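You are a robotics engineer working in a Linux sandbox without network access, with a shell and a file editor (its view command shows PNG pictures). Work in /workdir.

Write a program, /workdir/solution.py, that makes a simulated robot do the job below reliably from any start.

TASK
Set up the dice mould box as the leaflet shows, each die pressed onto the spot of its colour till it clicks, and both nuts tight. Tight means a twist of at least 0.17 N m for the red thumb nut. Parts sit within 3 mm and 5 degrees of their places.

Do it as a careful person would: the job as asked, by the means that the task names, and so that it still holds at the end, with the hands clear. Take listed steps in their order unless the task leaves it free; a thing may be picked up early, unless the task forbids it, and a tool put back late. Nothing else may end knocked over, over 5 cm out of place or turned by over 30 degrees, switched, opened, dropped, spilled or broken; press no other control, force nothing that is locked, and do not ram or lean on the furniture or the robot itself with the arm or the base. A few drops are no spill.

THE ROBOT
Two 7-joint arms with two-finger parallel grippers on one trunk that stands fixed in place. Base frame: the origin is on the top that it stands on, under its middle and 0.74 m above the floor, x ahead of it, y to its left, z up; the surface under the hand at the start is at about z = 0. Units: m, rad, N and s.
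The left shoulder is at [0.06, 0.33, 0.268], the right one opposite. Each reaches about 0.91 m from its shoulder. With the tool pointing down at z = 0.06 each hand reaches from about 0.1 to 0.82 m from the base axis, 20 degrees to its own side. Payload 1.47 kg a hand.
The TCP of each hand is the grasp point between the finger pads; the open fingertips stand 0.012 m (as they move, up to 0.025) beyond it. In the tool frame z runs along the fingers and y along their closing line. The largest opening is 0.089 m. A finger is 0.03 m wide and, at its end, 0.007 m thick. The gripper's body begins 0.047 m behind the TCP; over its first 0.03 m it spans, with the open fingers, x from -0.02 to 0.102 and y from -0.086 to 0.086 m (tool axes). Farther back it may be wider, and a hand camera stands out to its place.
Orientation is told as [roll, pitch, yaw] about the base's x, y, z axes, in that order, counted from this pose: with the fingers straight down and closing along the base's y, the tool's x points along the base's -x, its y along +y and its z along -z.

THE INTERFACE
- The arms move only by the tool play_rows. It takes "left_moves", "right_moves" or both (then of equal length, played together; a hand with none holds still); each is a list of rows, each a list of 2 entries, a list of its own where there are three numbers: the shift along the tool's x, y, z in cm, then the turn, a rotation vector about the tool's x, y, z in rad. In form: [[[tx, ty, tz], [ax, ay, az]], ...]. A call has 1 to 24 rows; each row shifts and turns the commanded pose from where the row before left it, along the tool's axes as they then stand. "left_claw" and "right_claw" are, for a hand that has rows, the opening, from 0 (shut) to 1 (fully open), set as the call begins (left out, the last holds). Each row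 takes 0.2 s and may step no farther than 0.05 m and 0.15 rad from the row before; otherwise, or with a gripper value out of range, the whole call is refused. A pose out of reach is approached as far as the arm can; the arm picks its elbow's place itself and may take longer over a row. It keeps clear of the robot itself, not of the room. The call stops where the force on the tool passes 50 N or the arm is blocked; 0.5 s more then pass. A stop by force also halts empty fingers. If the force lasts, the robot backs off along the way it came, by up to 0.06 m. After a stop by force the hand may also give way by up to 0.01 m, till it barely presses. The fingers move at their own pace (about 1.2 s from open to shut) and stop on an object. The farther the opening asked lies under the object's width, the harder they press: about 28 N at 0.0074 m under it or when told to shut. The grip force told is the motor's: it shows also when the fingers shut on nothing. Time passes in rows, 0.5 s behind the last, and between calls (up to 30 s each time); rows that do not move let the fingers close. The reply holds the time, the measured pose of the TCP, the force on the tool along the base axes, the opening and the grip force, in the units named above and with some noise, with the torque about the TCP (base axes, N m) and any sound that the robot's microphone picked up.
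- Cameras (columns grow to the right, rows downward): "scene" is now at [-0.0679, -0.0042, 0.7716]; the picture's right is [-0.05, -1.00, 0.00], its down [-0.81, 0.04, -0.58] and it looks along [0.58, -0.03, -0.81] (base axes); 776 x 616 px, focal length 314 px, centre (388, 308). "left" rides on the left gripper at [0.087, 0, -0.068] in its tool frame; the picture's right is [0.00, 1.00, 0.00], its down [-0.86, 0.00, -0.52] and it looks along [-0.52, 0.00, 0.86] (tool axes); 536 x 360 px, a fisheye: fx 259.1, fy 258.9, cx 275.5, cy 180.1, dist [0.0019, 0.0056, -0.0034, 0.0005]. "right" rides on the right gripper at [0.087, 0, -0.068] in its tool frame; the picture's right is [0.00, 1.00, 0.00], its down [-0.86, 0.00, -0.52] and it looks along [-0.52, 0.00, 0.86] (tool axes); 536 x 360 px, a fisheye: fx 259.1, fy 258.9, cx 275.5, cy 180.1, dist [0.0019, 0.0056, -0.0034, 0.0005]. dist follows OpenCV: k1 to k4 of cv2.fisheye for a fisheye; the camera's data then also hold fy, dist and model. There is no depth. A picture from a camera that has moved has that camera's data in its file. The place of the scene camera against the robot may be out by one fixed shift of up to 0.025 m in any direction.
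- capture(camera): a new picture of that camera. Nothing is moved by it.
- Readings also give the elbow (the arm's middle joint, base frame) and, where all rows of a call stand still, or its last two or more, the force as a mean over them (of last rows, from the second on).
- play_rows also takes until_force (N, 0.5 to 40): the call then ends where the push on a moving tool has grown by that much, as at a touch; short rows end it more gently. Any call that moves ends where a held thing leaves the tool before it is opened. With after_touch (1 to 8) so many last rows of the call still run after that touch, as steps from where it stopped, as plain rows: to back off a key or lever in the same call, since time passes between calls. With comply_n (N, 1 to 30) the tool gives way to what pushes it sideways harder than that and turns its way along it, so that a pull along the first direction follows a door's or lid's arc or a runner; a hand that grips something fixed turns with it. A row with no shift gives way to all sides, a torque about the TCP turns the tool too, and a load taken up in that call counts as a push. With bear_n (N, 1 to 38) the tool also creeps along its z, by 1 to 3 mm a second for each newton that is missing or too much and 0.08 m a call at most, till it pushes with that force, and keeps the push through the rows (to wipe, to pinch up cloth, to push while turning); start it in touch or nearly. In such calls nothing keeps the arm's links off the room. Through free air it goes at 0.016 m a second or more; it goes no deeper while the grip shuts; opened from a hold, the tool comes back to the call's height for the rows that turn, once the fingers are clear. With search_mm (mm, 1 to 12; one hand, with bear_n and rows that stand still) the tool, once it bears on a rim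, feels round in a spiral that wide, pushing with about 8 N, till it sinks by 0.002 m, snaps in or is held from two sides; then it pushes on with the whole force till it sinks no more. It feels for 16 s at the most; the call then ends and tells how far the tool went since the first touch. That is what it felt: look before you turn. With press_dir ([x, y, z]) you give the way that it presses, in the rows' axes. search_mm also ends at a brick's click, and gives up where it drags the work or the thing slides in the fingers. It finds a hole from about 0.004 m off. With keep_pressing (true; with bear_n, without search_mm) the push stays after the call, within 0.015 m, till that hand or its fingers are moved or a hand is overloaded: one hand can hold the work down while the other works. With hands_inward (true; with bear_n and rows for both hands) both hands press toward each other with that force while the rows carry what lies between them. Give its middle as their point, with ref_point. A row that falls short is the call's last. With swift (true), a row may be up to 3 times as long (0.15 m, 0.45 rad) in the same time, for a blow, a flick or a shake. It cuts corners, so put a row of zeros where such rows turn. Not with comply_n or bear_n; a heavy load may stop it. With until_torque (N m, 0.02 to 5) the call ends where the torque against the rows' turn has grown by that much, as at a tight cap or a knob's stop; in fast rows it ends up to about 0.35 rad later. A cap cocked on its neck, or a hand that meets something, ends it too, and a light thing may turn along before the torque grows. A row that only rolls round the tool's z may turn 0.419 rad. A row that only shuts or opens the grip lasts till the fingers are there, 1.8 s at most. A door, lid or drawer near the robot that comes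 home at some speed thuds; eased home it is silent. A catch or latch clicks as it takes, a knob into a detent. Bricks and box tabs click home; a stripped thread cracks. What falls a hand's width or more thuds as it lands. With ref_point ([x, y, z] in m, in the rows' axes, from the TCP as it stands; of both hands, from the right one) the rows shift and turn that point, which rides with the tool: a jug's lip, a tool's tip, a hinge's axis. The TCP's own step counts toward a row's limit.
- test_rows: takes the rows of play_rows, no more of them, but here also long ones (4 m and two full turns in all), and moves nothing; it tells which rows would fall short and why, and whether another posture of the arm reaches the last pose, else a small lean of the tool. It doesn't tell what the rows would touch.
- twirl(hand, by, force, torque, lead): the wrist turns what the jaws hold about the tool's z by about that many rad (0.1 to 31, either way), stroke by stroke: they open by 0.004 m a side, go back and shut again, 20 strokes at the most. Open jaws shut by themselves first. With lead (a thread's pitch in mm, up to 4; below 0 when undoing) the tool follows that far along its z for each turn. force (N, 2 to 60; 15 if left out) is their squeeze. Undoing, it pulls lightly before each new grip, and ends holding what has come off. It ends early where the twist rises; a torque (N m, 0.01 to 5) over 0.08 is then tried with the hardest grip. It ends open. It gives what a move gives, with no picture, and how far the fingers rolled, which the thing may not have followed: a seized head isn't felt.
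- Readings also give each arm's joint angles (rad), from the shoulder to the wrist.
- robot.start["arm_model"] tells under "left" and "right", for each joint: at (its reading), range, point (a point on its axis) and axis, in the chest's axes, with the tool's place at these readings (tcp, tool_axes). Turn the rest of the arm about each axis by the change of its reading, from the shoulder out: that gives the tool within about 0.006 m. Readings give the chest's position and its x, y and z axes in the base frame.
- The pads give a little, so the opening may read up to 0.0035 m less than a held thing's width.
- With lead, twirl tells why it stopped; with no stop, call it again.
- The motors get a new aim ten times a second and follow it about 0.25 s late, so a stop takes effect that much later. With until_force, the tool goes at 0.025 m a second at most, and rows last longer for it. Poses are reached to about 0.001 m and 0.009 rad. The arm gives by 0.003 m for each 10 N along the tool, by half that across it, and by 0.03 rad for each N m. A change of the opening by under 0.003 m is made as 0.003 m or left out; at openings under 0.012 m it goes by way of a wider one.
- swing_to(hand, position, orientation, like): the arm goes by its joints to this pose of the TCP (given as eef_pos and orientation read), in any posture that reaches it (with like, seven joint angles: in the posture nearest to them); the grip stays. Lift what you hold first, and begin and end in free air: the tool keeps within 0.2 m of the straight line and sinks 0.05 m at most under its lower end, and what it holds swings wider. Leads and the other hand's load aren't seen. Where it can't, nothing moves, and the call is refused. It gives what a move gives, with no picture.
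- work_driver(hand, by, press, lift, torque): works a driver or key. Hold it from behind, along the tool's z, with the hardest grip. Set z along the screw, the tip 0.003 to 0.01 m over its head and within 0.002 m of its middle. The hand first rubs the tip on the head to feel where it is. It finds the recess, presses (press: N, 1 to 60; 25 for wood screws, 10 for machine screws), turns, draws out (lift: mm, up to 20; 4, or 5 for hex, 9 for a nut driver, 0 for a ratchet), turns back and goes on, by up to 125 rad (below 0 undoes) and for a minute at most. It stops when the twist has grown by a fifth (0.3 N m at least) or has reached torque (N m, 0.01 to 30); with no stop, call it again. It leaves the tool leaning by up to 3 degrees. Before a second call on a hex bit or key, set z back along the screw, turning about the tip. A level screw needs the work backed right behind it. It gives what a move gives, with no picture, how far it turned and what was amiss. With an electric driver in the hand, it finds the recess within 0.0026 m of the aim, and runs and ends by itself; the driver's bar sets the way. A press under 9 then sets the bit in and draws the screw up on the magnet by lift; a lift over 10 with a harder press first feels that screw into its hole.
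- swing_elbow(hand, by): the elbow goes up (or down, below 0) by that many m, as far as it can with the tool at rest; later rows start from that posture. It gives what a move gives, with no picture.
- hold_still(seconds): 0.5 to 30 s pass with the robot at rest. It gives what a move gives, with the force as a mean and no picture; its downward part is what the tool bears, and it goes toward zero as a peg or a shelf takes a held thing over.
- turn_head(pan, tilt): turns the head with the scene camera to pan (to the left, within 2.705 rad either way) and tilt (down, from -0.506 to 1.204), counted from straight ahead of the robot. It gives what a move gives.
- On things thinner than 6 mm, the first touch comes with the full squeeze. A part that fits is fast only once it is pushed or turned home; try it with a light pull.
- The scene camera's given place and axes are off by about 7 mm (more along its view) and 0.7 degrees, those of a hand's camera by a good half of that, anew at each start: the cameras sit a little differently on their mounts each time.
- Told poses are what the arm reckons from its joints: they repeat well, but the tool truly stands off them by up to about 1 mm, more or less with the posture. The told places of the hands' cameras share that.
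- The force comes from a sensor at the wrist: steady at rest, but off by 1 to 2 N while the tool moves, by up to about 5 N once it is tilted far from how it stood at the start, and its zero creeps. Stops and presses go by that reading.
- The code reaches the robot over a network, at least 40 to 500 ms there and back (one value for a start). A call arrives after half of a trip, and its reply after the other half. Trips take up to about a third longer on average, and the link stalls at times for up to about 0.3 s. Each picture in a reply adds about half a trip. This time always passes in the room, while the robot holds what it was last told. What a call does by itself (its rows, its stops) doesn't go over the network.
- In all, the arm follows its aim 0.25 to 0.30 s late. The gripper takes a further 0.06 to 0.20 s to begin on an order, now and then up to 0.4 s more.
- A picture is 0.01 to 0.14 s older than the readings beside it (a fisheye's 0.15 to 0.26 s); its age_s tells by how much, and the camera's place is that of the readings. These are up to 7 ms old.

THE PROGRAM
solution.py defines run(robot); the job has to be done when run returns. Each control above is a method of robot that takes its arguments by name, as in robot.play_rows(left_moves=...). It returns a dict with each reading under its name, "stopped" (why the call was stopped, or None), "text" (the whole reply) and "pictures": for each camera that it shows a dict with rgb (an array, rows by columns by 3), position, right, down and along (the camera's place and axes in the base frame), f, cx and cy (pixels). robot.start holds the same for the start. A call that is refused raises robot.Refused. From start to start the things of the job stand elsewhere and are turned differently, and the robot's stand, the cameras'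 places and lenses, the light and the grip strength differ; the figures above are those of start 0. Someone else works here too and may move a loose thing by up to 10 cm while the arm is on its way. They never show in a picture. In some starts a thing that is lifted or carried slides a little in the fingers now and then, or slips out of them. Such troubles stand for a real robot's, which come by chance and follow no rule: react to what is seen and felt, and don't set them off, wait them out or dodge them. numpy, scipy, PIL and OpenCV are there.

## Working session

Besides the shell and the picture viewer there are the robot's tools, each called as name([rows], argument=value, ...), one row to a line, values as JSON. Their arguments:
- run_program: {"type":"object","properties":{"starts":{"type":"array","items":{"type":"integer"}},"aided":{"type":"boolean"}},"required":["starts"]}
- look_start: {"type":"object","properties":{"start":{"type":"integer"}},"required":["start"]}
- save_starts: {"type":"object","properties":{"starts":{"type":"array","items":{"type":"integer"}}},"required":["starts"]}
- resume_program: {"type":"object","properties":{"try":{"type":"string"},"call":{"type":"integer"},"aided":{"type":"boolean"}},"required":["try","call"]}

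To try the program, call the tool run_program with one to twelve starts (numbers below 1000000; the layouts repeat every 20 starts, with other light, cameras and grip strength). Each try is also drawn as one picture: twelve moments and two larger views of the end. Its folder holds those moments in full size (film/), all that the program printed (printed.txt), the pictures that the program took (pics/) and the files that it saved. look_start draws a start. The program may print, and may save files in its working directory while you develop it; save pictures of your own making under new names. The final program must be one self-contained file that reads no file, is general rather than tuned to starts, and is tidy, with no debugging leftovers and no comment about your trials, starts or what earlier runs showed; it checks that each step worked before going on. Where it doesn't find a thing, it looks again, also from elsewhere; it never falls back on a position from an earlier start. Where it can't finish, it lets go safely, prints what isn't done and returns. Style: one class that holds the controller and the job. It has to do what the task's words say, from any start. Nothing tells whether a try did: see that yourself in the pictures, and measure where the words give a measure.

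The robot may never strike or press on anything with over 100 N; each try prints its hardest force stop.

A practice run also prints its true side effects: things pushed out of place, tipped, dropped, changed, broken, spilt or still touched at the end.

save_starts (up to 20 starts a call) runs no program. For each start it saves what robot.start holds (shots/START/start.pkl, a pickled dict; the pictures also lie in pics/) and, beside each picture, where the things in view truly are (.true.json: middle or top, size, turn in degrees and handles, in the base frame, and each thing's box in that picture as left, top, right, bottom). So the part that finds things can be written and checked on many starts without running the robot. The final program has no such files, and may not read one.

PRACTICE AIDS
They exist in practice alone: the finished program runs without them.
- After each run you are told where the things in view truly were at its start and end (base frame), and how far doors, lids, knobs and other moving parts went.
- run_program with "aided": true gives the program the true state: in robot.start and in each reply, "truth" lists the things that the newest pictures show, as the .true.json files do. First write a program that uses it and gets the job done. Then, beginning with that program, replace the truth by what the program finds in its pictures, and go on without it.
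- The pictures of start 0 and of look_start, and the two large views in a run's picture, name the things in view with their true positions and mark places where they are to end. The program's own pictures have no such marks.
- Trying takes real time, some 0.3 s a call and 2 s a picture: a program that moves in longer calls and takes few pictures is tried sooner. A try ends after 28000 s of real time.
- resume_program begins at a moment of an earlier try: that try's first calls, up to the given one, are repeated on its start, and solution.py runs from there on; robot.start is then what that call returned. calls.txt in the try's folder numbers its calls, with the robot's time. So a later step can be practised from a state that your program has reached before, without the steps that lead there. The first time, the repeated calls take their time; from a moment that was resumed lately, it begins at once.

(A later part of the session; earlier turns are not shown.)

run_program(starts=[103,104,105,106,107,108])

```text
start 103: the program ran to its end; ended at 1775 s after 810 calls; force stops 0; side effects: none; picture: runs/040_start103/film.png
truly, at the start (base frame, m): mould base middle [0.486, -0.077, 0.044], turned 85.0 degrees; grooved post middle [0.365, 0.031, 0.029], turned -40.0 degrees; grooved post middle [0.364, -0.053, 0.029], turned 11.0 degrees; grooved post middle [0.606, -0.006, 0.029], turned 159.0 degrees; grooved post middle [0.569, 0.129, 0.029], turned 178.0 degrees; long acrylic wall middle [0.459, 0.151, 0.03], turned 89.0 degrees; long acrylic wall middle [0.515, 0.15, 0.03], turned 89.0 degrees; short acrylic wall middle [0.461, 0.286, 0.03], turned 89.0 degrees; short acrylic wall middle [0.517, 0.285, 0.03], turned 89.0 degrees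; clamp frame middle [0.511, -0.508, 0.005], turned 95.0 degrees; red four-sided die middle [0.642, -0.075, 0.006], turned 56.0 degrees; orange six-sided die middle [0.599, -0.185, 0.01], turned -90.0 degrees; yellow eight-sided die middle [0.604, -0.275, 0.009], turned 160.0 degrees; green ten-sided die middle [0.342, -0.145, 0.01], turned 75.0 degrees; pink percentile die middle [0.467, -0.284, 0.01], turned -59.0 degrees; blue twelve-sided die middle [0.31, -0.286, 0.01], turned -113.0 degrees
truly, at the end (base frame, m): mould base middle [0.484, -0.076, 0.044], turned 85.0 degrees; grooved post middle [0.445, 0.002, 0.035], turned -5.0 degrees; grooved post middle [0.535, -0.005, 0.036], turned -5.0 degrees; grooved post middle [0.523, -0.155, 0.035], turned 175.0 degrees; grooved post middle [0.433, -0.148, 0.035], turned 85.0 degrees; long acrylic wall middle [0.439, -0.073, 0.039], turned -95.0 degrees; long acrylic wall middle [0.53, -0.079, 0.039], turned 85.0 degrees; short acrylic wall middle [0.479, -0.152, 0.039], turned 175.0 degrees; short acrylic wall middle [0.491, -0.002, 0.039], turned 175.0 degrees; clamp frame middle [0.484, -0.076, 0.069], turned -95.0 degrees; red four-sided die middle [0.464, -0.123, 0.03], turned -147.0 degrees; orange six-sided die middle [0.465, -0.091, 0.035], turned 113.0 degrees; yellow eight-sided die middle [0.467, -0.059, 0.033], turned 112.0 degrees; green ten-sided die middle [0.47, -0.027, 0.033], turned 138.0 degrees; pink percentile die middle [0.497, -0.111, 0.033], turned 124.0 degrees; blue twelve-sided die middle [0.5, -0.078, 0.033], turned 30.0 degrees
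Done.

start 104: the program ran to its end; ended at 1604 s after 849 calls; force stops 0; side effects: none; picture: runs/040_start104/film.png
truly, at the start (base frame, m): mould base middle [0.443, -0.1, 0.044], turned -166.0 degrees; grooved post middle [0.479, 0.116, 0.029], turned 5.0 degrees; grooved post middle [0.634, -0.004, 0.029], turned -3.0 degrees; grooved post middle [0.443, 0.032, 0.029], turned -2.0 degrees; grooved post middle [0.444, 0.185, 0.029], turned -61.0 degrees; long acrylic wall middle [0.574, 0.162, 0.03], turned 95.0 degrees; long acrylic wall middle [0.63, 0.167, 0.03], turned 95.0 degrees; short acrylic wall middle [0.563, 0.297, 0.03], turned 95.0 degrees; short acrylic wall middle [0.619, 0.301, 0.03], turned 95.0 degrees; clamp frame middle [0.327, -0.337, 0.005], turned -162.0 degrees; red four-sided die middle [0.628, -0.072, 0.006], turned -58.0 degrees; orange six-sided die middle [0.614, -0.124, 0.01], turned 139.0 degrees; yellow eight-sided die middle [0.517, -0.297, 0.009], turned 134.0 degrees; green ten-sided die middle [0.669, -0.228, 0.01], turned -85.0 degrees; pink percentile die middle [0.577, -0.533, 0.01], turned 132.0 degrees; blue twelve-sided die middle [0.589, -0.228, 0.01], turned -145.0 degrees
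truly, at the end (base frame, m): mould base middle [0.441, -0.101, 0.044], turned -166.0 degrees; grooved post middle [0.525, -0.126, 0.035], turned 104.0 degrees; grooved post middle [0.358, -0.075, 0.035], turned 14.0 degrees; grooved post middle [0.38, -0.162, 0.036], turned 14.0 degrees; grooved post middle [0.504, -0.039, 0.035], turned -166.0 degrees; long acrylic wall middle [0.453, -0.144, 0.039], turned -166.0 degrees; long acrylic wall middle [0.432, -0.057, 0.039], turned -166.0 degrees; short acrylic wall middle [0.369, -0.12, 0.039], turned -76.0 degrees; short acrylic wall middle [0.514, -0.083, 0.039], turned 104.0 degrees; clamp frame middle [0.441, -0.1, 0.069], turned -166.0 degrees; red four-sided die middle [0.494, -0.106, 0.03], turned -98.0 degrees; orange six-sided die middle [0.461, -0.114, 0.035], turned 143.0 degrees; yellow eight-sided die middle [0.43, -0.122, 0.033], turned -49.0 degrees; green ten-sided die middle [0.399, -0.13, 0.033], turned -142.0 degrees; pink percentile die middle [0.471, -0.077, 0.033], turned -69.0 degrees; blue twelve-sided die middle [0.438, -0.085, 0.033], turned 137.0 degrees
Done.

start 105: the program ran to its end; ended at 1569 s after 890 calls; force stops 0; side effects: none; picture: runs/040_start105/film.png
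truly, at the start (base frame, m): mould base middle [0.528, -0.033, 0.044], turned -15.0 degrees; grooved post middle [0.358, 0.024, 0.029], turned -33.0 degrees; grooved post middle [0.431, 0.348, 0.029], turned -70.0 degrees; grooved post middle [0.63, 0.317, 0.029], turned 59.0 degrees; grooved post middle [0.428, 0.169, 0.029], turned -105.0 degrees; long acrylic wall middle [0.515, 0.191, 0.03], turned 90.0 degrees; long acrylic wall middle [0.571, 0.191, 0.03], turned 90.0 degrees; short acrylic wall middle [0.515, 0.326, 0.03], turned 90.0 degrees; short acrylic wall middle [0.571, 0.326, 0.03], turned 90.0 degrees; clamp frame middle [0.326, -0.319, 0.005], turned 11.0 degrees; red four-sided die middle [0.421, -0.168, 0.006], turned 4.0 degrees; orange six-sided die middle [0.53, -0.245, 0.01], turned 35.0 degrees; yellow eight-sided die middle [0.339, -0.118, 0.009], turned -33.0 degrees; green ten-sided die middle [0.633, -0.28, 0.01], turned -176.0 degrees; pink percentile die middle [0.495, -0.17, 0.01], turned -95.0 degrees; blue twelve-sided die middle [0.629, -0.436, 0.01], turned -83.0 degrees
truly, at the end (base frame, m): mould base middle [0.527, -0.033, 0.044], turned -15.0 degrees; grooved post middle [0.612, -0.009, 0.036], turned 74.0 degrees; grooved post middle [0.467, 0.031, 0.035], turned 165.0 degrees; grooved post middle [0.443, -0.056, 0.035], turned 75.0 degrees; grooved post middle [0.588, -0.096, 0.035], turned 165.0 degrees; long acrylic wall middle [0.54, 0.011, 0.039], turned 165.0 degrees; long acrylic wall middle [0.516, -0.076, 0.039], turned 165.0 degrees; short acrylic wall middle [0.6, -0.053, 0.039], turned 75.0 degrees; short acrylic wall middle [0.455, -0.013, 0.039], turned 75.0 degrees; clamp frame middle [0.528, -0.033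, 0.069], turned -15.0 degrees; red four-sided die middle [0.487, -0.001, 0.03], turned -65.0 degrees; orange six-sided die middle [0.517, -0.011, 0.035], turned 102.0 degrees; yellow eight-sided die middle [0.548, -0.019, 0.033], turned -168.0 degrees; green ten-sided die middle [0.578, -0.028, 0.033], turned 171.0 degrees; pink percentile die middle [0.49, -0.039, 0.033], turned -173.0 degrees; blue twelve-sided die middle [0.523, -0.048, 0.033], turned 104.0 degrees
Setback: the fingers did not get the nut part
Done.

start 106: the program ran to its end; ended at 1914 s after 1081 calls; force stops 0; side effects: none; picture: runs/040_start106/film.png
truly, at the start (base frame, m): mould base middle [0.499, -0.043, 0.044], turned 90.0 degrees; grooved post middle [0.615, 0.089, 0.029], turned -156.0 degrees; grooved post middle [0.596, 0.15, 0.029], turned 165.0 degrees; grooved post middle [0.652, 0.267, 0.029], turned -140.0 degrees; grooved post middle [0.598, 0.29, 0.029], turned 176.0 degrees; long acrylic wall middle [0.459, 0.221, 0.03], turned 86.0 degrees; long acrylic wall middle [0.515, 0.218, 0.03], turned 86.0 degrees; short acrylic wall middle [0.467, 0.356, 0.03], turned 86.0 degrees; short acrylic wall middle [0.523, 0.352, 0.03], turned 86.0 degrees; clamp frame middle [0.427, -0.304, 0.005], turned 91.0 degrees; red four-sided die middle [0.599, -0.199, 0.006], turned -137.0 degrees; orange six-sided die middle [0.627, -0.431, 0.01], turned 8.0 degrees; yellow eight-sided die middle [0.628, -0.254, 0.009], turned 30.0 degrees; green ten-sided die middle [0.579, -0.347, 0.01], turned -31.0 degrees; pink percentile die middle [0.543, -0.516, 0.01], turned -8.0 degrees; blue twelve-sided die middle [0.377, -0.125, 0.01], turned 111.0 degrees
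truly, at the end (base frame, m): mould base middle [0.487, -0.039, 0.044], turned 88.0 degrees; grooved post middle [0.534, 0.034, 0.035], turned 178.0 degrees; grooved post middle [0.44, -0.113, 0.035], turned 89.0 degrees; grooved post middle [0.53, -0.116, 0.035], turned -92.0 degrees; grooved post middle [0.444, 0.037, 0.036], turned 178.0 degrees; long acrylic wall middle [0.532, -0.041, 0.039], turned 88.0 degrees; long acrylic wall middle [0.442, -0.037, 0.039], turned 88.0 degrees; short acrylic wall middle [0.485, -0.114, 0.039], turned -2.0 degrees; short acrylic wall middle [0.489, 0.036, 0.039], turned 178.0 degrees; clamp frame middle [0.488, -0.039, 0.069], turned -92.0 degrees; red four-sided die middle [0.469, -0.087, 0.03], turned -136.0 degrees; orange six-sided die middle [0.468, -0.054, 0.035], turned 103.0 degrees; yellow eight-sided die middle [0.469, -0.022, 0.033], turned -156.0 degrees; green ten-sided die middle [0.47, 0.009, 0.033], turned -143.0 degrees; pink percentile die middle [0.502, -0.074, 0.033], turned 125.0 degrees; blue twelve-sided die middle [0.503, -0.04, 0.033], turned -23.0 degrees
Setback: stopped in row 6 (left hand): the held thing left the tool; the commanded pose is now the measured one
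Setback: stopped in row 3 (left hand): the held thing left the tool; the commanded pose is now the measured one
Setback: stopped in row 14 (left hand): the held thing left the tool; the commanded pose is now the measured one
Setback: stopped in row 9 (left hand): the held thing left the tool; the commanded pose is now the measured one
Done.

start 107: the program ran to its end; ended at 1753 s after 876 calls; force stops 0; side effects: none; picture: runs/040_start107/film.png
truly, at the start (base frame, m): mould base middle [0.48, 0.001, 0.044], turned 95.0 degrees; grooved post middle [0.629, 0.385, 0.029], turned 26.0 degrees; grooved post middle [0.345, 0.398, 0.029], turned 124.0 degrees; grooved post middle [0.323, 0.156, 0.029], turned -86.0 degrees; grooved post middle [0.392, 0.276, 0.029], turned -61.0 degrees; long acrylic wall middle [0.473, 0.244, 0.03], turned 95.0 degrees; long acrylic wall middle [0.529, 0.248, 0.03], turned 95.0 degrees; short acrylic wall middle [0.462, 0.378, 0.03], turned 95.0 degrees; short acrylic wall middle [0.518, 0.383, 0.03], turned 95.0 degrees; clamp frame middle [0.5, -0.386, 0.005], turned -169.0 degrees; red four-sided die middle [0.419, -0.239, 0.006], turned -17.0 degrees; orange six-sided die middle [0.333, -0.166, 0.01], turned 34.0 degrees; yellow eight-sided die middle [0.479, -0.161, 0.009], turned 82.0 degrees; green ten-sided die middle [0.592, -0.172, 0.01], turned 69.0 degrees; pink percentile die middle [0.617, -0.006, 0.01], turned -75.0 degrees; blue twelve-sided die middle [0.62, -0.091, 0.01], turned 102.0 degrees
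truly, at the end (base frame, m): mould base middle [0.472, -0.002, 0.044], turned 97.0 degrees; grooved post middle [0.437, -0.082, 0.035], turned -83.0 degrees; grooved post middle [0.418, 0.067, 0.036], turned 97.0 degrees; grooved post middle [0.526, -0.071, 0.035], turned -83.0 degrees; grooved post middle [0.508, 0.078, 0.035], turned -83.0 degrees; long acrylic wall middle [0.428, -0.008, 0.039], turned 97.0 degrees; long acrylic wall middle [0.517, 0.004, 0.039], turned 97.0 degrees; short acrylic wall middle [0.463, 0.072, 0.039], turned -173.0 degrees; short acrylic wall middle [0.482, -0.077, 0.039], turned 7.0 degrees; clamp frame middle [0.473, -0.002, 0.069], turned -83.0 degrees; red four-sided die middle [0.462, -0.052, 0.03], turned -133.0 degrees; orange six-sided die middle [0.456, -0.02, 0.035], turned 154.0 degrees; yellow eight-sided die middle [0.452, 0.012, 0.033], turned 139.0 degrees; green ten-sided die middle [0.449, 0.044, 0.033], turned -166.0 degrees; pink percentile die middle [0.492, -0.034, 0.033], turned -166.0 degrees; blue twelve-sided die middle [0.488, 0.0, 0.033], turned 101.0 degrees
Done.

start 108: the program ran to its end; ended at 1840 s after 966 calls; force stops 0; side effects: none; picture: runs/040_start108/film.png
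truly, at the start (base frame, m): mould base middle [0.438, 0.02, 0.044], turned 176.0 degrees; grooved post middle [0.261, 0.4, 0.029], turned -171.0 degrees; grooved post middle [0.6, 0.56, 0.029], turned -173.0 degrees; grooved post middle [0.355, 0.185, 0.029], turned -159.0 degrees; grooved post middle [0.646, 0.492, 0.029], turned -59.0 degrees; long acrylic wall middle [0.451, 0.323, 0.03], turned 109.0 degrees; long acrylic wall middle [0.504, 0.341, 0.03], turned 109.0 degrees; short acrylic wall middle [0.407, 0.451, 0.03], turned 109.0 degrees; short acrylic wall middle [0.46, 0.469, 0.03], turned 109.0 degrees; clamp frame middle [0.404, -0.22, 0.005], turned 102.0 degrees; red four-sided die middle [0.52, -0.134, 0.006], turned -140.0 degrees; orange six-sided die middle [0.516, 0.134, 0.01], turned -91.0 degrees; yellow eight-sided die middle [0.558, -0.393, 0.009], turned 179.0 degrees; green ten-sided die middle [0.574, -0.128, 0.01], turned -3.0 degrees; pink percentile die middle [0.652, -0.172, 0.01], turned -89.0 degrees; blue twelve-sided die middle [0.608, -0.005, 0.01], turned 153.0 degrees
truly, at the end (base frame, m): mould base middle [0.43, 0.016, 0.044], turned 176.0 degrees; grooved post middle [0.508, 0.055, 0.035], turned 176.0 degrees; grooved post middle [0.501, -0.035, 0.035], turned 176.0 degrees; grooved post middle [0.352, -0.024, 0.035], turned 85.0 degrees; grooved post middle [0.358, 0.066, 0.036], turned -5.0 degrees; long acrylic wall middle [0.427, -0.03, 0.039], turned 176.0 degrees; long acrylic wall middle [0.434, 0.06, 0.039], turned 176.0 degrees; short acrylic wall middle [0.355, 0.021, 0.039], turned 86.0 degrees; short acrylic wall middle [0.505, 0.009, 0.039], turned 86.0 degrees; clamp frame middle [0.429, 0.017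, 0.069], turned -4.0 degrees; red four-sided die middle [0.477, -0.004, 0.03], turned -45.0 degrees; orange six-sided die middle [0.444, -0.003, 0.035], turned 7.0 degrees; yellow eight-sided die middle [0.412, -0.001, 0.033], turned -67.0 degrees; pink percentile die middle [0.465, 0.029, 0.033], turned -173.0 degrees; blue twelve-sided die middle [0.431, 0.032, 0.033], turned 61.0 degrees; purple twenty-sided die middle [0.397, 0.034, 0.034], turned 65.0 degrees
Setback: the fingers met something
Setback: stopped in row 7 (right hand): the held thing left the tool; the commanded pose is now the measured one
Done.
```

View /workdir/runs/040_start106/film.png

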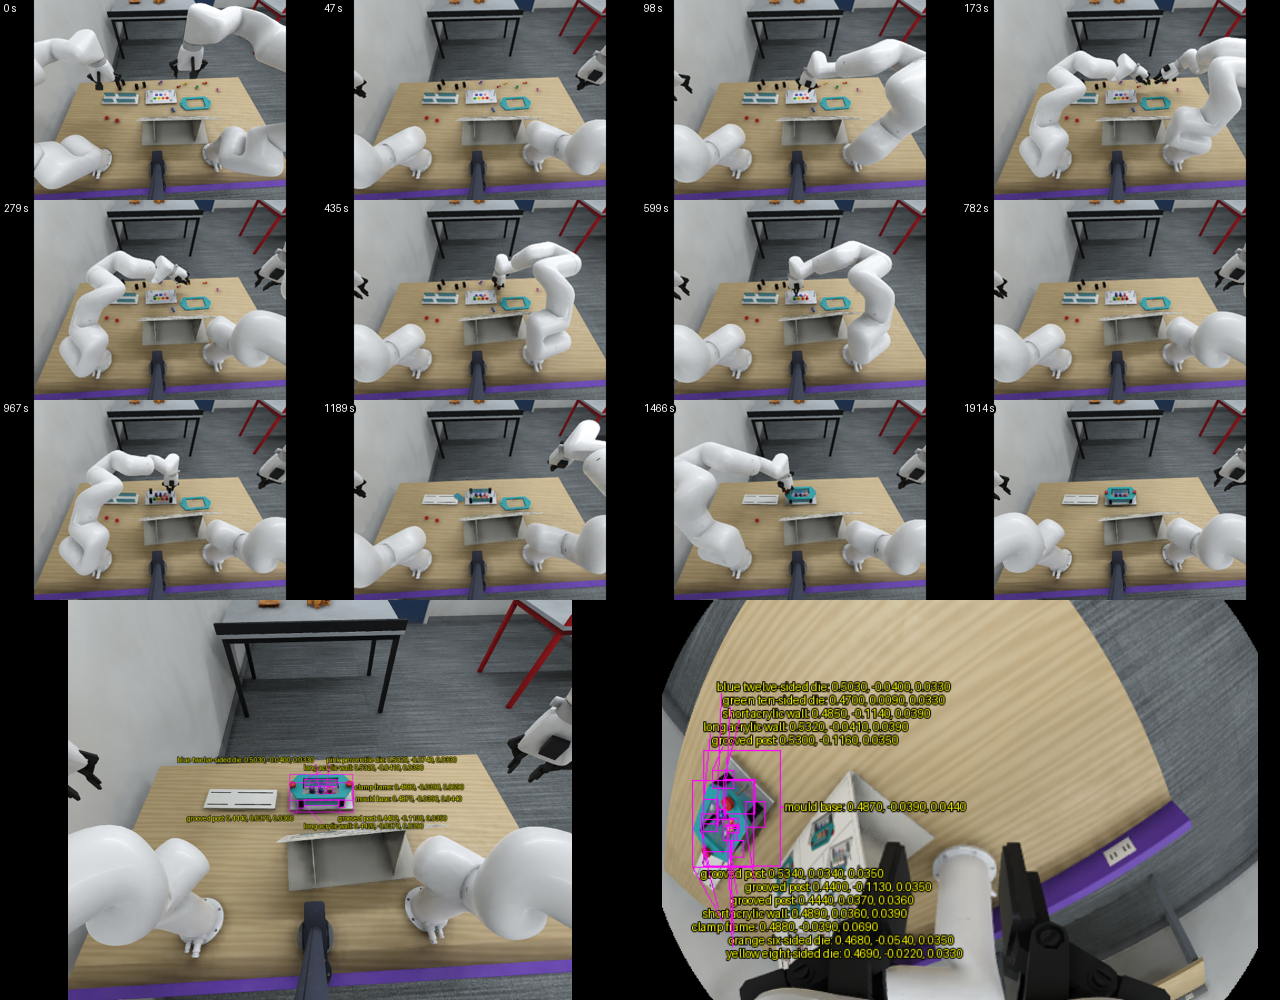

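```bash
cd /workdir; ls runs/040_start106 runs/040_start106/film; ls runs/040_start106/pics | tail -5; ls runs/040_start106/pics | wc -l; tail -n 12 runs/040_start106/calls.txt | cut -c1-260
```

```text
runs/040_start106:
calls.txt
film
film.png
pics
printed.txt
solution.py

runs/040_start106/film:
00_0s.png
01_47s.png
02_98s.png
03_173s.png
04_279s.png
05_435s.png
06_599s.png
07_782s.png
08_967s.png
09_1189s.png
10_1466s.png
11_1914s.png
978_left.png
993_left.json
993_left.png
997_left.json
997_left.png
254
1070 1886.0 s capture
1071 1887.2 s play_rows
1072 1888.1 s play_rows
1073 1889.8 s play_rows
1074 1904.0 s twirl
1075 1905.5 s play_rows
1076 1906.7 s play_rows
1077 1906.8 s test_rows
1078 1908.3 s play_rows
1079 1908.5 s test_rows
1080 1911.9 s play_rows
1081 1913.5 s swing_to
```

run_program(starts=[109,110,111,112,113,114])

```text
start 109: the program ran to its end; ended at 1829 s after 980 calls; force stops 0; side effects: none; picture: runs/041_start109/film.png
truly, at the start (base frame, m): mould base middle [0.575, -0.031, 0.044], turned 87.0 degrees; grooved post middle [0.431, 0.034, 0.029], turned -149.0 degrees; grooved post middle [0.604, 0.142, 0.029], turned -176.0 degrees; grooved post middle [0.269, 0.277, 0.029], turned 18.0 degrees; grooved post middle [0.475, -0.009, 0.029], turned 101.0 degrees; long acrylic wall middle [0.471, 0.243, 0.03], turned 84.0 degrees; long acrylic wall middle [0.527, 0.237, 0.03], turned 84.0 degrees; short acrylic wall middle [0.485, 0.377, 0.03], turned 84.0 degrees; short acrylic wall middle [0.54, 0.371, 0.03], turned 84.0 degrees; clamp frame middle [0.471, -0.394, 0.005], turned 177.0 degrees; red four-sided die middle [0.535, -0.533, 0.006], turned -120.0 degrees; orange six-sided die middle [0.479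, -0.203, 0.01], turned 132.0 degrees; yellow eight-sided die middle [0.549, -0.208, 0.009], turned 24.0 degrees; green ten-sided die middle [0.424, -0.51, 0.01], turned -17.0 degrees; pink percentile die middle [0.397, -0.116, 0.01], turned -64.0 degrees; blue twelve-sided die middle [0.332, -0.001, 0.01], turned -151.0 degrees
truly, at the end (base frame, m): mould base middle [0.561, -0.03, 0.044], turned 87.0 degrees; grooved post middle [0.52, 0.047, 0.036], turned 177.0 degrees; grooved post middle [0.512, -0.103, 0.035], turned 177.0 degrees; grooved post middle [0.603, -0.108, 0.035], turned -3.0 degrees; grooved post middle [0.61, 0.043, 0.035], turned 87.0 degrees; long acrylic wall middle [0.516, -0.028, 0.039], turned -93.0 degrees; long acrylic wall middle [0.606, -0.033, 0.039], turned 87.0 degrees; short acrylic wall middle [0.557, -0.106, 0.039], turned -3.0 degrees; short acrylic wall middle [0.565, 0.044, 0.039], turned 177.0 degrees; clamp frame middle [0.561, -0.03, 0.069], turned -93.0 degrees; red four-sided die middle [0.542, -0.078, 0.03], turned -143.0 degrees; orange six-sided die middle [0.542, -0.046, 0.035], turned 39.0 degrees; yellow eight-sided die middle [0.544, -0.014, 0.033], turned 114.0 degrees; green ten-sided die middle [0.545, 0.018, 0.033], turned -145.0 degrees; pink percentile die middle [0.575, -0.065, 0.033], turned -82.0 degrees; blue twelve-sided die middle [0.577, -0.031, 0.033], turned 95.0 degrees
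Setback: stopped in row 8 (left hand): the held thing left the tool; the commanded pose is now the measured one
Setback: stopped in row 16 (left hand): the held thing left the tool; the commanded pose is now the measured one
Done.

start 110: the program ran to its end; ended at 1531 s after 805 calls; force stops 0; side effects: none; picture: runs/041_start110/film.png
truly, at the start (base frame, m): mould base middle [0.513, -0.026, 0.044], turned 86.0 degrees; grooved post middle [0.632, 0.48, 0.029], turned 66.0 degrees; grooved post middle [0.365, 0.475, 0.029], turned -120.0 degrees; grooved post middle [0.587, 0.224, 0.029], turned 88.0 degrees; grooved post middle [0.647, 0.044, 0.029], turned -47.0 degrees; long acrylic wall middle [0.454, 0.245, 0.03], turned 91.0 degrees; long acrylic wall middle [0.51, 0.246, 0.03], turned 91.0 degrees; short acrylic wall middle [0.452, 0.38, 0.03], turned 91.0 degrees; short acrylic wall middle [0.508, 0.381, 0.03], turned 91.0 degrees; clamp frame middle [0.254, -0.3, 0.005], turned -167.0 degrees; red four-sided die middle [0.356, -0.098, 0.006], turned 83.0 degrees; orange six-sided die middle [0.598, -0.218, 0.01], turned -162.0 degrees; yellow eight-sided die middle [0.351, 0.014, 0.009], turned -56.0 degrees; green ten-sided die middle [0.624, -0.427, 0.01], turned 76.0 degrees; pink percentile die middle [0.318, -0.044, 0.01], turned -95.0 degrees; blue twelve-sided die middle [0.622, -0.027, 0.01], turned 40.0 degrees
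truly, at the end (base frame, m): mould base middle [0.508, -0.026, 0.044], turned 86.0 degrees; grooved post middle [0.548, -0.104, 0.035], turned 86.0 degrees; grooved post middle [0.469, 0.052, 0.035], turned 176.0 degrees; grooved post middle [0.558, 0.046, 0.036], turned 86.0 degrees; grooved post middle [0.459, -0.098, 0.035], turned -4.0 degrees; long acrylic wall middle [0.554, -0.029, 0.039], turned 86.0 degrees; long acrylic wall middle [0.464, -0.023, 0.039], turned 86.0 degrees; short acrylic wall middle [0.504, -0.101, 0.039], turned -4.0 degrees; short acrylic wall middle [0.513, 0.049, 0.039], turned 176.0 degrees; clamp frame middle [0.508, -0.026, 0.069], turned -94.0 degrees; red four-sided die middle [0.488, -0.071, 0.03], turned -85.0 degrees; orange six-sided die middle [0.489, -0.04, 0.035], turned 98.0 degrees; yellow eight-sided die middle [0.492, -0.008, 0.033], turned -157.0 degrees; green ten-sided die middle [0.494, 0.023, 0.033], turned -147.0 degrees; pink percentile die middle [0.522, -0.061, 0.033], turned -134.0 degrees; blue twelve-sided die middle [0.524, -0.027, 0.033], turned 89.0 degrees
Done.

start 111: the program ran to its end; ended at 1902 s after 1072 calls; force stops 0; side effects: none; picture: runs/041_start111/film.png
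truly, at the start (base frame, m): mould base middle [0.552, -0.134, 0.044], turned -35.0 degrees; grooved post middle [0.353, 0.013, 0.029], turned 111.0 degrees; grooved post middle [0.361, 0.072, 0.029], turned 137.0 degrees; grooved post middle [0.542, 0.367, 0.029], turned 22.0 degrees; grooved post middle [0.572, 0.262, 0.029], turned 5.0 degrees; long acrylic wall middle [0.452, 0.15, 0.03], turned 90.0 degrees; long acrylic wall middle [0.508, 0.15, 0.03], turned 90.0 degrees; short acrylic wall middle [0.452, 0.285, 0.03], turned 90.0 degrees; short acrylic wall middle [0.508, 0.285, 0.03], turned 90.0 degrees; clamp frame middle [0.43, -0.39, 0.005], turned 90.0 degrees; red four-sided die middle [0.366, -0.15, 0.006], turned -11.0 degrees; orange six-sided die middle [0.62, -0.49, 0.01], turned -73.0 degrees; yellow eight-sided die middle [0.609, -0.33, 0.009], turned -127.0 degrees; green ten-sided die middle [0.459, -0.557, 0.01], turned -41.0 degrees; pink percentile die middle [0.248, -0.319, 0.01], turned -79.0 degrees; blue twelve-sided die middle [0.328, -0.231, 0.01], turned 129.0 degrees
truly, at the end (base frame, m): mould base middle [0.548, -0.133, 0.044], turned -35.0 degrees; grooved post middle [0.636, -0.139, 0.036], turned 54.0 degrees; grooved post middle [0.584, -0.213, 0.035], turned 145.0 degrees; grooved post middle [0.513, -0.054, 0.035], turned -125.0 degrees; grooved post middle [0.461, -0.127, 0.035], turned 55.0 degrees; long acrylic wall middle [0.574, -0.097, 0.039], turned 145.0 degrees; long acrylic wall middle [0.523, -0.171, 0.039], turned 145.0 degrees; short acrylic wall middle [0.611, -0.176, 0.039], turned 55.0 degrees; short acrylic wall middle [0.487, -0.09, 0.039], turned -125.0 degrees; clamp frame middle [0.549,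 -0.134, 0.069], turned 145.0 degrees; red four-sided die middle [0.52, -0.092, 0.03], turned 156.0 degrees; orange six-sided die middle [0.546, -0.109, 0.035], turned -143.0 degrees; yellow eight-sided die middle [0.572, -0.128, 0.033], turned -98.0 degrees; green ten-sided die middle [0.598, -0.146, 0.033], turned -91.0 degrees; pink percentile die middle [0.511, -0.127, 0.033], turned -176.0 degrees; blue twelve-sided die middle [0.539, -0.146, 0.033], turned -35.0 degrees
Setback: stopped in row 5 (left hand): the held thing left the tool; the commanded pose is now the measured one
Setback: stopped in row 9 (right hand): the held thing left the tool; the commanded pose is now the measured one
Setback: stopped in row 4 (left hand): the held thing left the tool; the commanded pose is now the measured one
Done.

start 112: the program ran to its end; ended at 1519 s after 832 calls; force stops 0; side effects: none; picture: runs/041_start112/film.png
truly, at the start (base frame, m): mould base middle [0.436, 0.062, 0.044], turned 1.0 degrees; grooved post middle [0.598, 0.275, 0.029], turned -43.0 degrees; grooved post middle [0.574, -0.071, 0.029], turned 48.0 degrees; grooved post middle [0.659, 0.107, 0.029], turned 176.0 degrees; grooved post middle [0.575, 0.352, 0.029], turned 139.0 degrees; long acrylic wall middle [0.452, 0.239, 0.03], turned 100.0 degrees; long acrylic wall middle [0.507, 0.248, 0.03], turned 100.0 degrees; short acrylic wall middle [0.429, 0.372, 0.03], turned 100.0 degrees; short acrylic wall middle [0.484, 0.381, 0.03], turned 100.0 degrees; clamp frame middle [0.46, -0.184, 0.005], turned -86.0 degrees; red four-sided die middle [0.645, -0.065, 0.006], turned -30.0 degrees; orange six-sided die middle [0.593, 0.173, 0.01], turned 66.0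 degrees; yellow eight-sided die middle [0.353, -0.271, 0.009], turned -24.0 degrees; green ten-sided die middle [0.642, -0.223, 0.01], turned 36.0 degrees; pink percentile die middle [0.677, -0.332, 0.01], turned 15.0 degrees; blue twelve-sided die middle [0.596, -0.402, 0.01], turned 43.0 degrees
truly, at the end (base frame, m): mould base middle [0.433, 0.063, 0.044], turned 1.0 degrees; grooved post middle [0.507, 0.109, 0.035], turned -89.0 degrees; grooved post middle [0.359, 0.016, 0.035], turned 1.0 degrees; grooved post middle [0.357, 0.106, 0.035], turned -179.0 degrees; grooved post middle [0.509, 0.019, 0.036], turned -179.0 degrees; long acrylic wall middle [0.432, 0.107, 0.039], turned -179.0 degrees; long acrylic wall middle [0.434, 0.017, 0.039], turned -178.0 degrees; short acrylic wall middle [0.508, 0.064, 0.039], turned 91.0 degrees; short acrylic wall middle [0.359, 0.06, 0.039], turned 91.0 degrees; clamp frame middle [0.434, 0.063, 0.069], turned 1.0 degrees; orange six-sided die middle [0.417, 0.08, 0.035], turned 14.0 degrees; yellow eight-sided die middle [0.449, 0.081, 0.033], turned -62.0 degrees; green ten-sided die middle [0.481, 0.082, 0.033], turned -155.0 degrees; pink percentile die middle [0.399, 0.046, 0.033], turned -161.0 degrees; blue twelve-sided die middle [0.433, 0.047, 0.033], turned -180.0 degrees; purple twenty-sided die middle [0.467, 0.047, 0.034], turned 130.0 degrees
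Done.

start 113: the program ran to its end; ended at 1753 s after 884 calls; force stops 0; side effects: none; picture: runs/041_start113/film.png
truly, at the start (base frame, m): mould base middle [0.535, 0.074, 0.044], turned 88.0 degrees; grooved post middle [0.287, 0.279, 0.029], turned 136.0 degrees; grooved post middle [0.604, 0.416, 0.029], turned -36.0 degrees; grooved post middle [0.645, 0.081, 0.029], turned -84.0 degrees; grooved post middle [0.619, 0.581, 0.029], turned 154.0 degrees; long acrylic wall middle [0.382, 0.375, 0.03], turned 92.0 degrees; long acrylic wall middle [0.438, 0.377, 0.03], turned 92.0 degrees; short acrylic wall middle [0.378, 0.51, 0.03], turned 92.0 degrees; short acrylic wall middle [0.434, 0.512, 0.03], turned 92.0 degrees; clamp frame middle [0.398, -0.228, 0.005], turned 90.0 degrees; red four-sided die middle [0.651, -0.329, 0.006], turned -115.0 degrees; orange six-sided die middle [0.639, -0.096, 0.01], turned 142.0 degrees; yellow eight-sided die middle [0.528, -0.258, 0.009], turned 115.0 degrees; green ten-sided die middle [0.491, -0.108, 0.01], turned -77.0 degrees; pink percentile die middle [0.592, -0.257, 0.01], turned 131.0 degrees; blue twelve-sided die middle [0.405, -0.051, 0.01], turned -142.0 degrees
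truly, at the end (base frame, m): mould base middle [0.532, 0.074, 0.044], turned 88.0 degrees; grooved post middle [0.574, -0.002, 0.035], turned 88.0 degrees; grooved post middle [0.49, 0.151, 0.035], turned -2.0 degrees; grooved post middle [0.484, 0.001, 0.035], turned -92.0 degrees; grooved post middle [0.58, 0.147, 0.036], turned 178.0 degrees; long acrylic wall middle [0.577, 0.072, 0.039], turned 88.0 degrees; long acrylic wall middle [0.487, 0.076, 0.039], turned -92.0 degrees; short acrylic wall middle [0.528, -0.001, 0.039], turned -2.0 degrees; short acrylic wall middle [0.535, 0.149, 0.039], turned 178.0 degrees; clamp frame middle [0.532, 0.075, 0.069], turned -93.0 degrees; red four-sided die middle [0.512, 0.026, 0.03], turned 155.0 degrees; orange six-sided die middle [0.513, 0.059, 0.035], turned 56.0 degrees; yellow eight-sided die middle [0.514, 0.091, 0.033], turned 130.0 degrees; green ten-sided die middle [0.516, 0.123, 0.033], turned -175.0 degrees; pink percentile die middle [0.546, 0.04, 0.033], turned 140.0 degrees; blue twelve-sided die middle [0.548, 0.074, 0.033], turned 64.0 degrees
Setback: stopped in row 5 (left hand): the held thing left the tool; the commanded pose is now the measured one
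Setback: stopped in row 3 (left hand): the held thing left the tool; the commanded pose is now the measured one
Done.

start 114: the program ran to its end; ended at 1748 s after 881 calls; force stops 0; side effects: none; picture: runs/041_start114/film.png
truly, at the start (base frame, m): mould base middle [0.495, 0.087, 0.044], turned -120.0 degrees; grooved post middle [0.649, 0.404, 0.029], turned -160.0 degrees; grooved post middle [0.394, 0.272, 0.029], turned 149.0 degrees; grooved post middle [0.609, 0.261, 0.029], turned 52.0 degrees; grooved post middle [0.338, 0.36, 0.029], turned 179.0 degrees; long acrylic wall middle [0.452, 0.35, 0.03], turned 90.0 degrees; long acrylic wall middle [0.508, 0.35, 0.03], turned 90.0 degrees; short acrylic wall middle [0.452, 0.485, 0.03], turned 90.0 degrees; short acrylic wall middle [0.508, 0.485, 0.03], turned 90.0 degrees; clamp frame middle [0.43, -0.19, 0.005], turned 90.0 degrees; red four-sided die middle [0.548, -0.368, 0.006], turned -43.0 degrees; orange six-sided die middle [0.653, -0.024, 0.01], turned 10.0 degrees; yellow eight-sided die middle [0.54, -0.099, 0.009], turned 29.0 degrees; green ten-sided die middle [0.621, -0.203, 0.01], turned 172.0 degrees; pink percentile die middle [0.646, 0.061, 0.01], turned 107.0 degrees; blue twelve-sided die middle [0.348, -0.129, 0.01], turned -179.0 degrees
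truly, at the end (base frame, m): mould base middle [0.489, 0.09, 0.044], turned -121.0 degrees; grooved post middle [0.489, 0.177, 0.035], turned 149.0 degrees; grooved post middle [0.49, 0.002, 0.035], turned 60.0 degrees; grooved post middle [0.413, 0.048, 0.036], turned 60.0 degrees; grooved post middle [0.567, 0.131, 0.035], turned 149.0 degrees; long acrylic wall middle [0.451, 0.113, 0.039], turned 59.0 degrees; long acrylic wall middle [0.528, 0.067, 0.039], turned -121.0 degrees; short acrylic wall middle [0.45, 0.025, 0.039], turned -30.0 degrees; short acrylic wall middle [0.528, 0.153, 0.039], turned 150.0 degrees; clamp frame middle [0.49, 0.09, 0.069], turned -121.0 degrees; red four-sided die middle [0.528, 0.121, 0.03], turned 65.0 degrees; orange six-sided die middle [0.513, 0.094, 0.035], turned 28.0 degrees; yellow eight-sided die middle [0.497, 0.067, 0.033], turned 176.0 degrees; green ten-sided die middle [0.481, 0.039, 0.033], turned -95.0 degrees; pink percentile die middle [0.493, 0.127, 0.033], turned -85.0 degrees; blue twelve-sided die middle [0.476, 0.098, 0.033], turned -120.0 degrees
Setback: the nut part is not where it was
Done.
```

```bash
cd /workdir && cat > tmp/fin.py <<'E'
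import sys,glob,cv2,numpy as np,os
L=[]
for d in [d for p in sys.argv[1:] for d in sorted(glob.glob(f'/workdir/runs/{p}_start*'))]:
    P=sorted(glob.glob(d+'/pics/*.png'),key=lambda f:int(os.path.basename(f).split('_')[0]))
    for f in P[-2:]:
        im=cv2.resize(cv2.imread(f)[0:330,30:510],None,fx=.66,fy=.66,interpolation=cv2.INTER_AREA)
        cv2.putText(im,d.split('start')[1],(3,14),0,.5,(0,0,255),2);L.append(im)
L+=[L[0]*0]*(-len(L)%4)
cv2.imwrite('/workdir/tmp/a.png',np.vstack([np.hstack(L[i:i+4]) for i in range(0,len(L),4)]))
E
python tmp/fin.py 040 041
```

```text
(no output)
```

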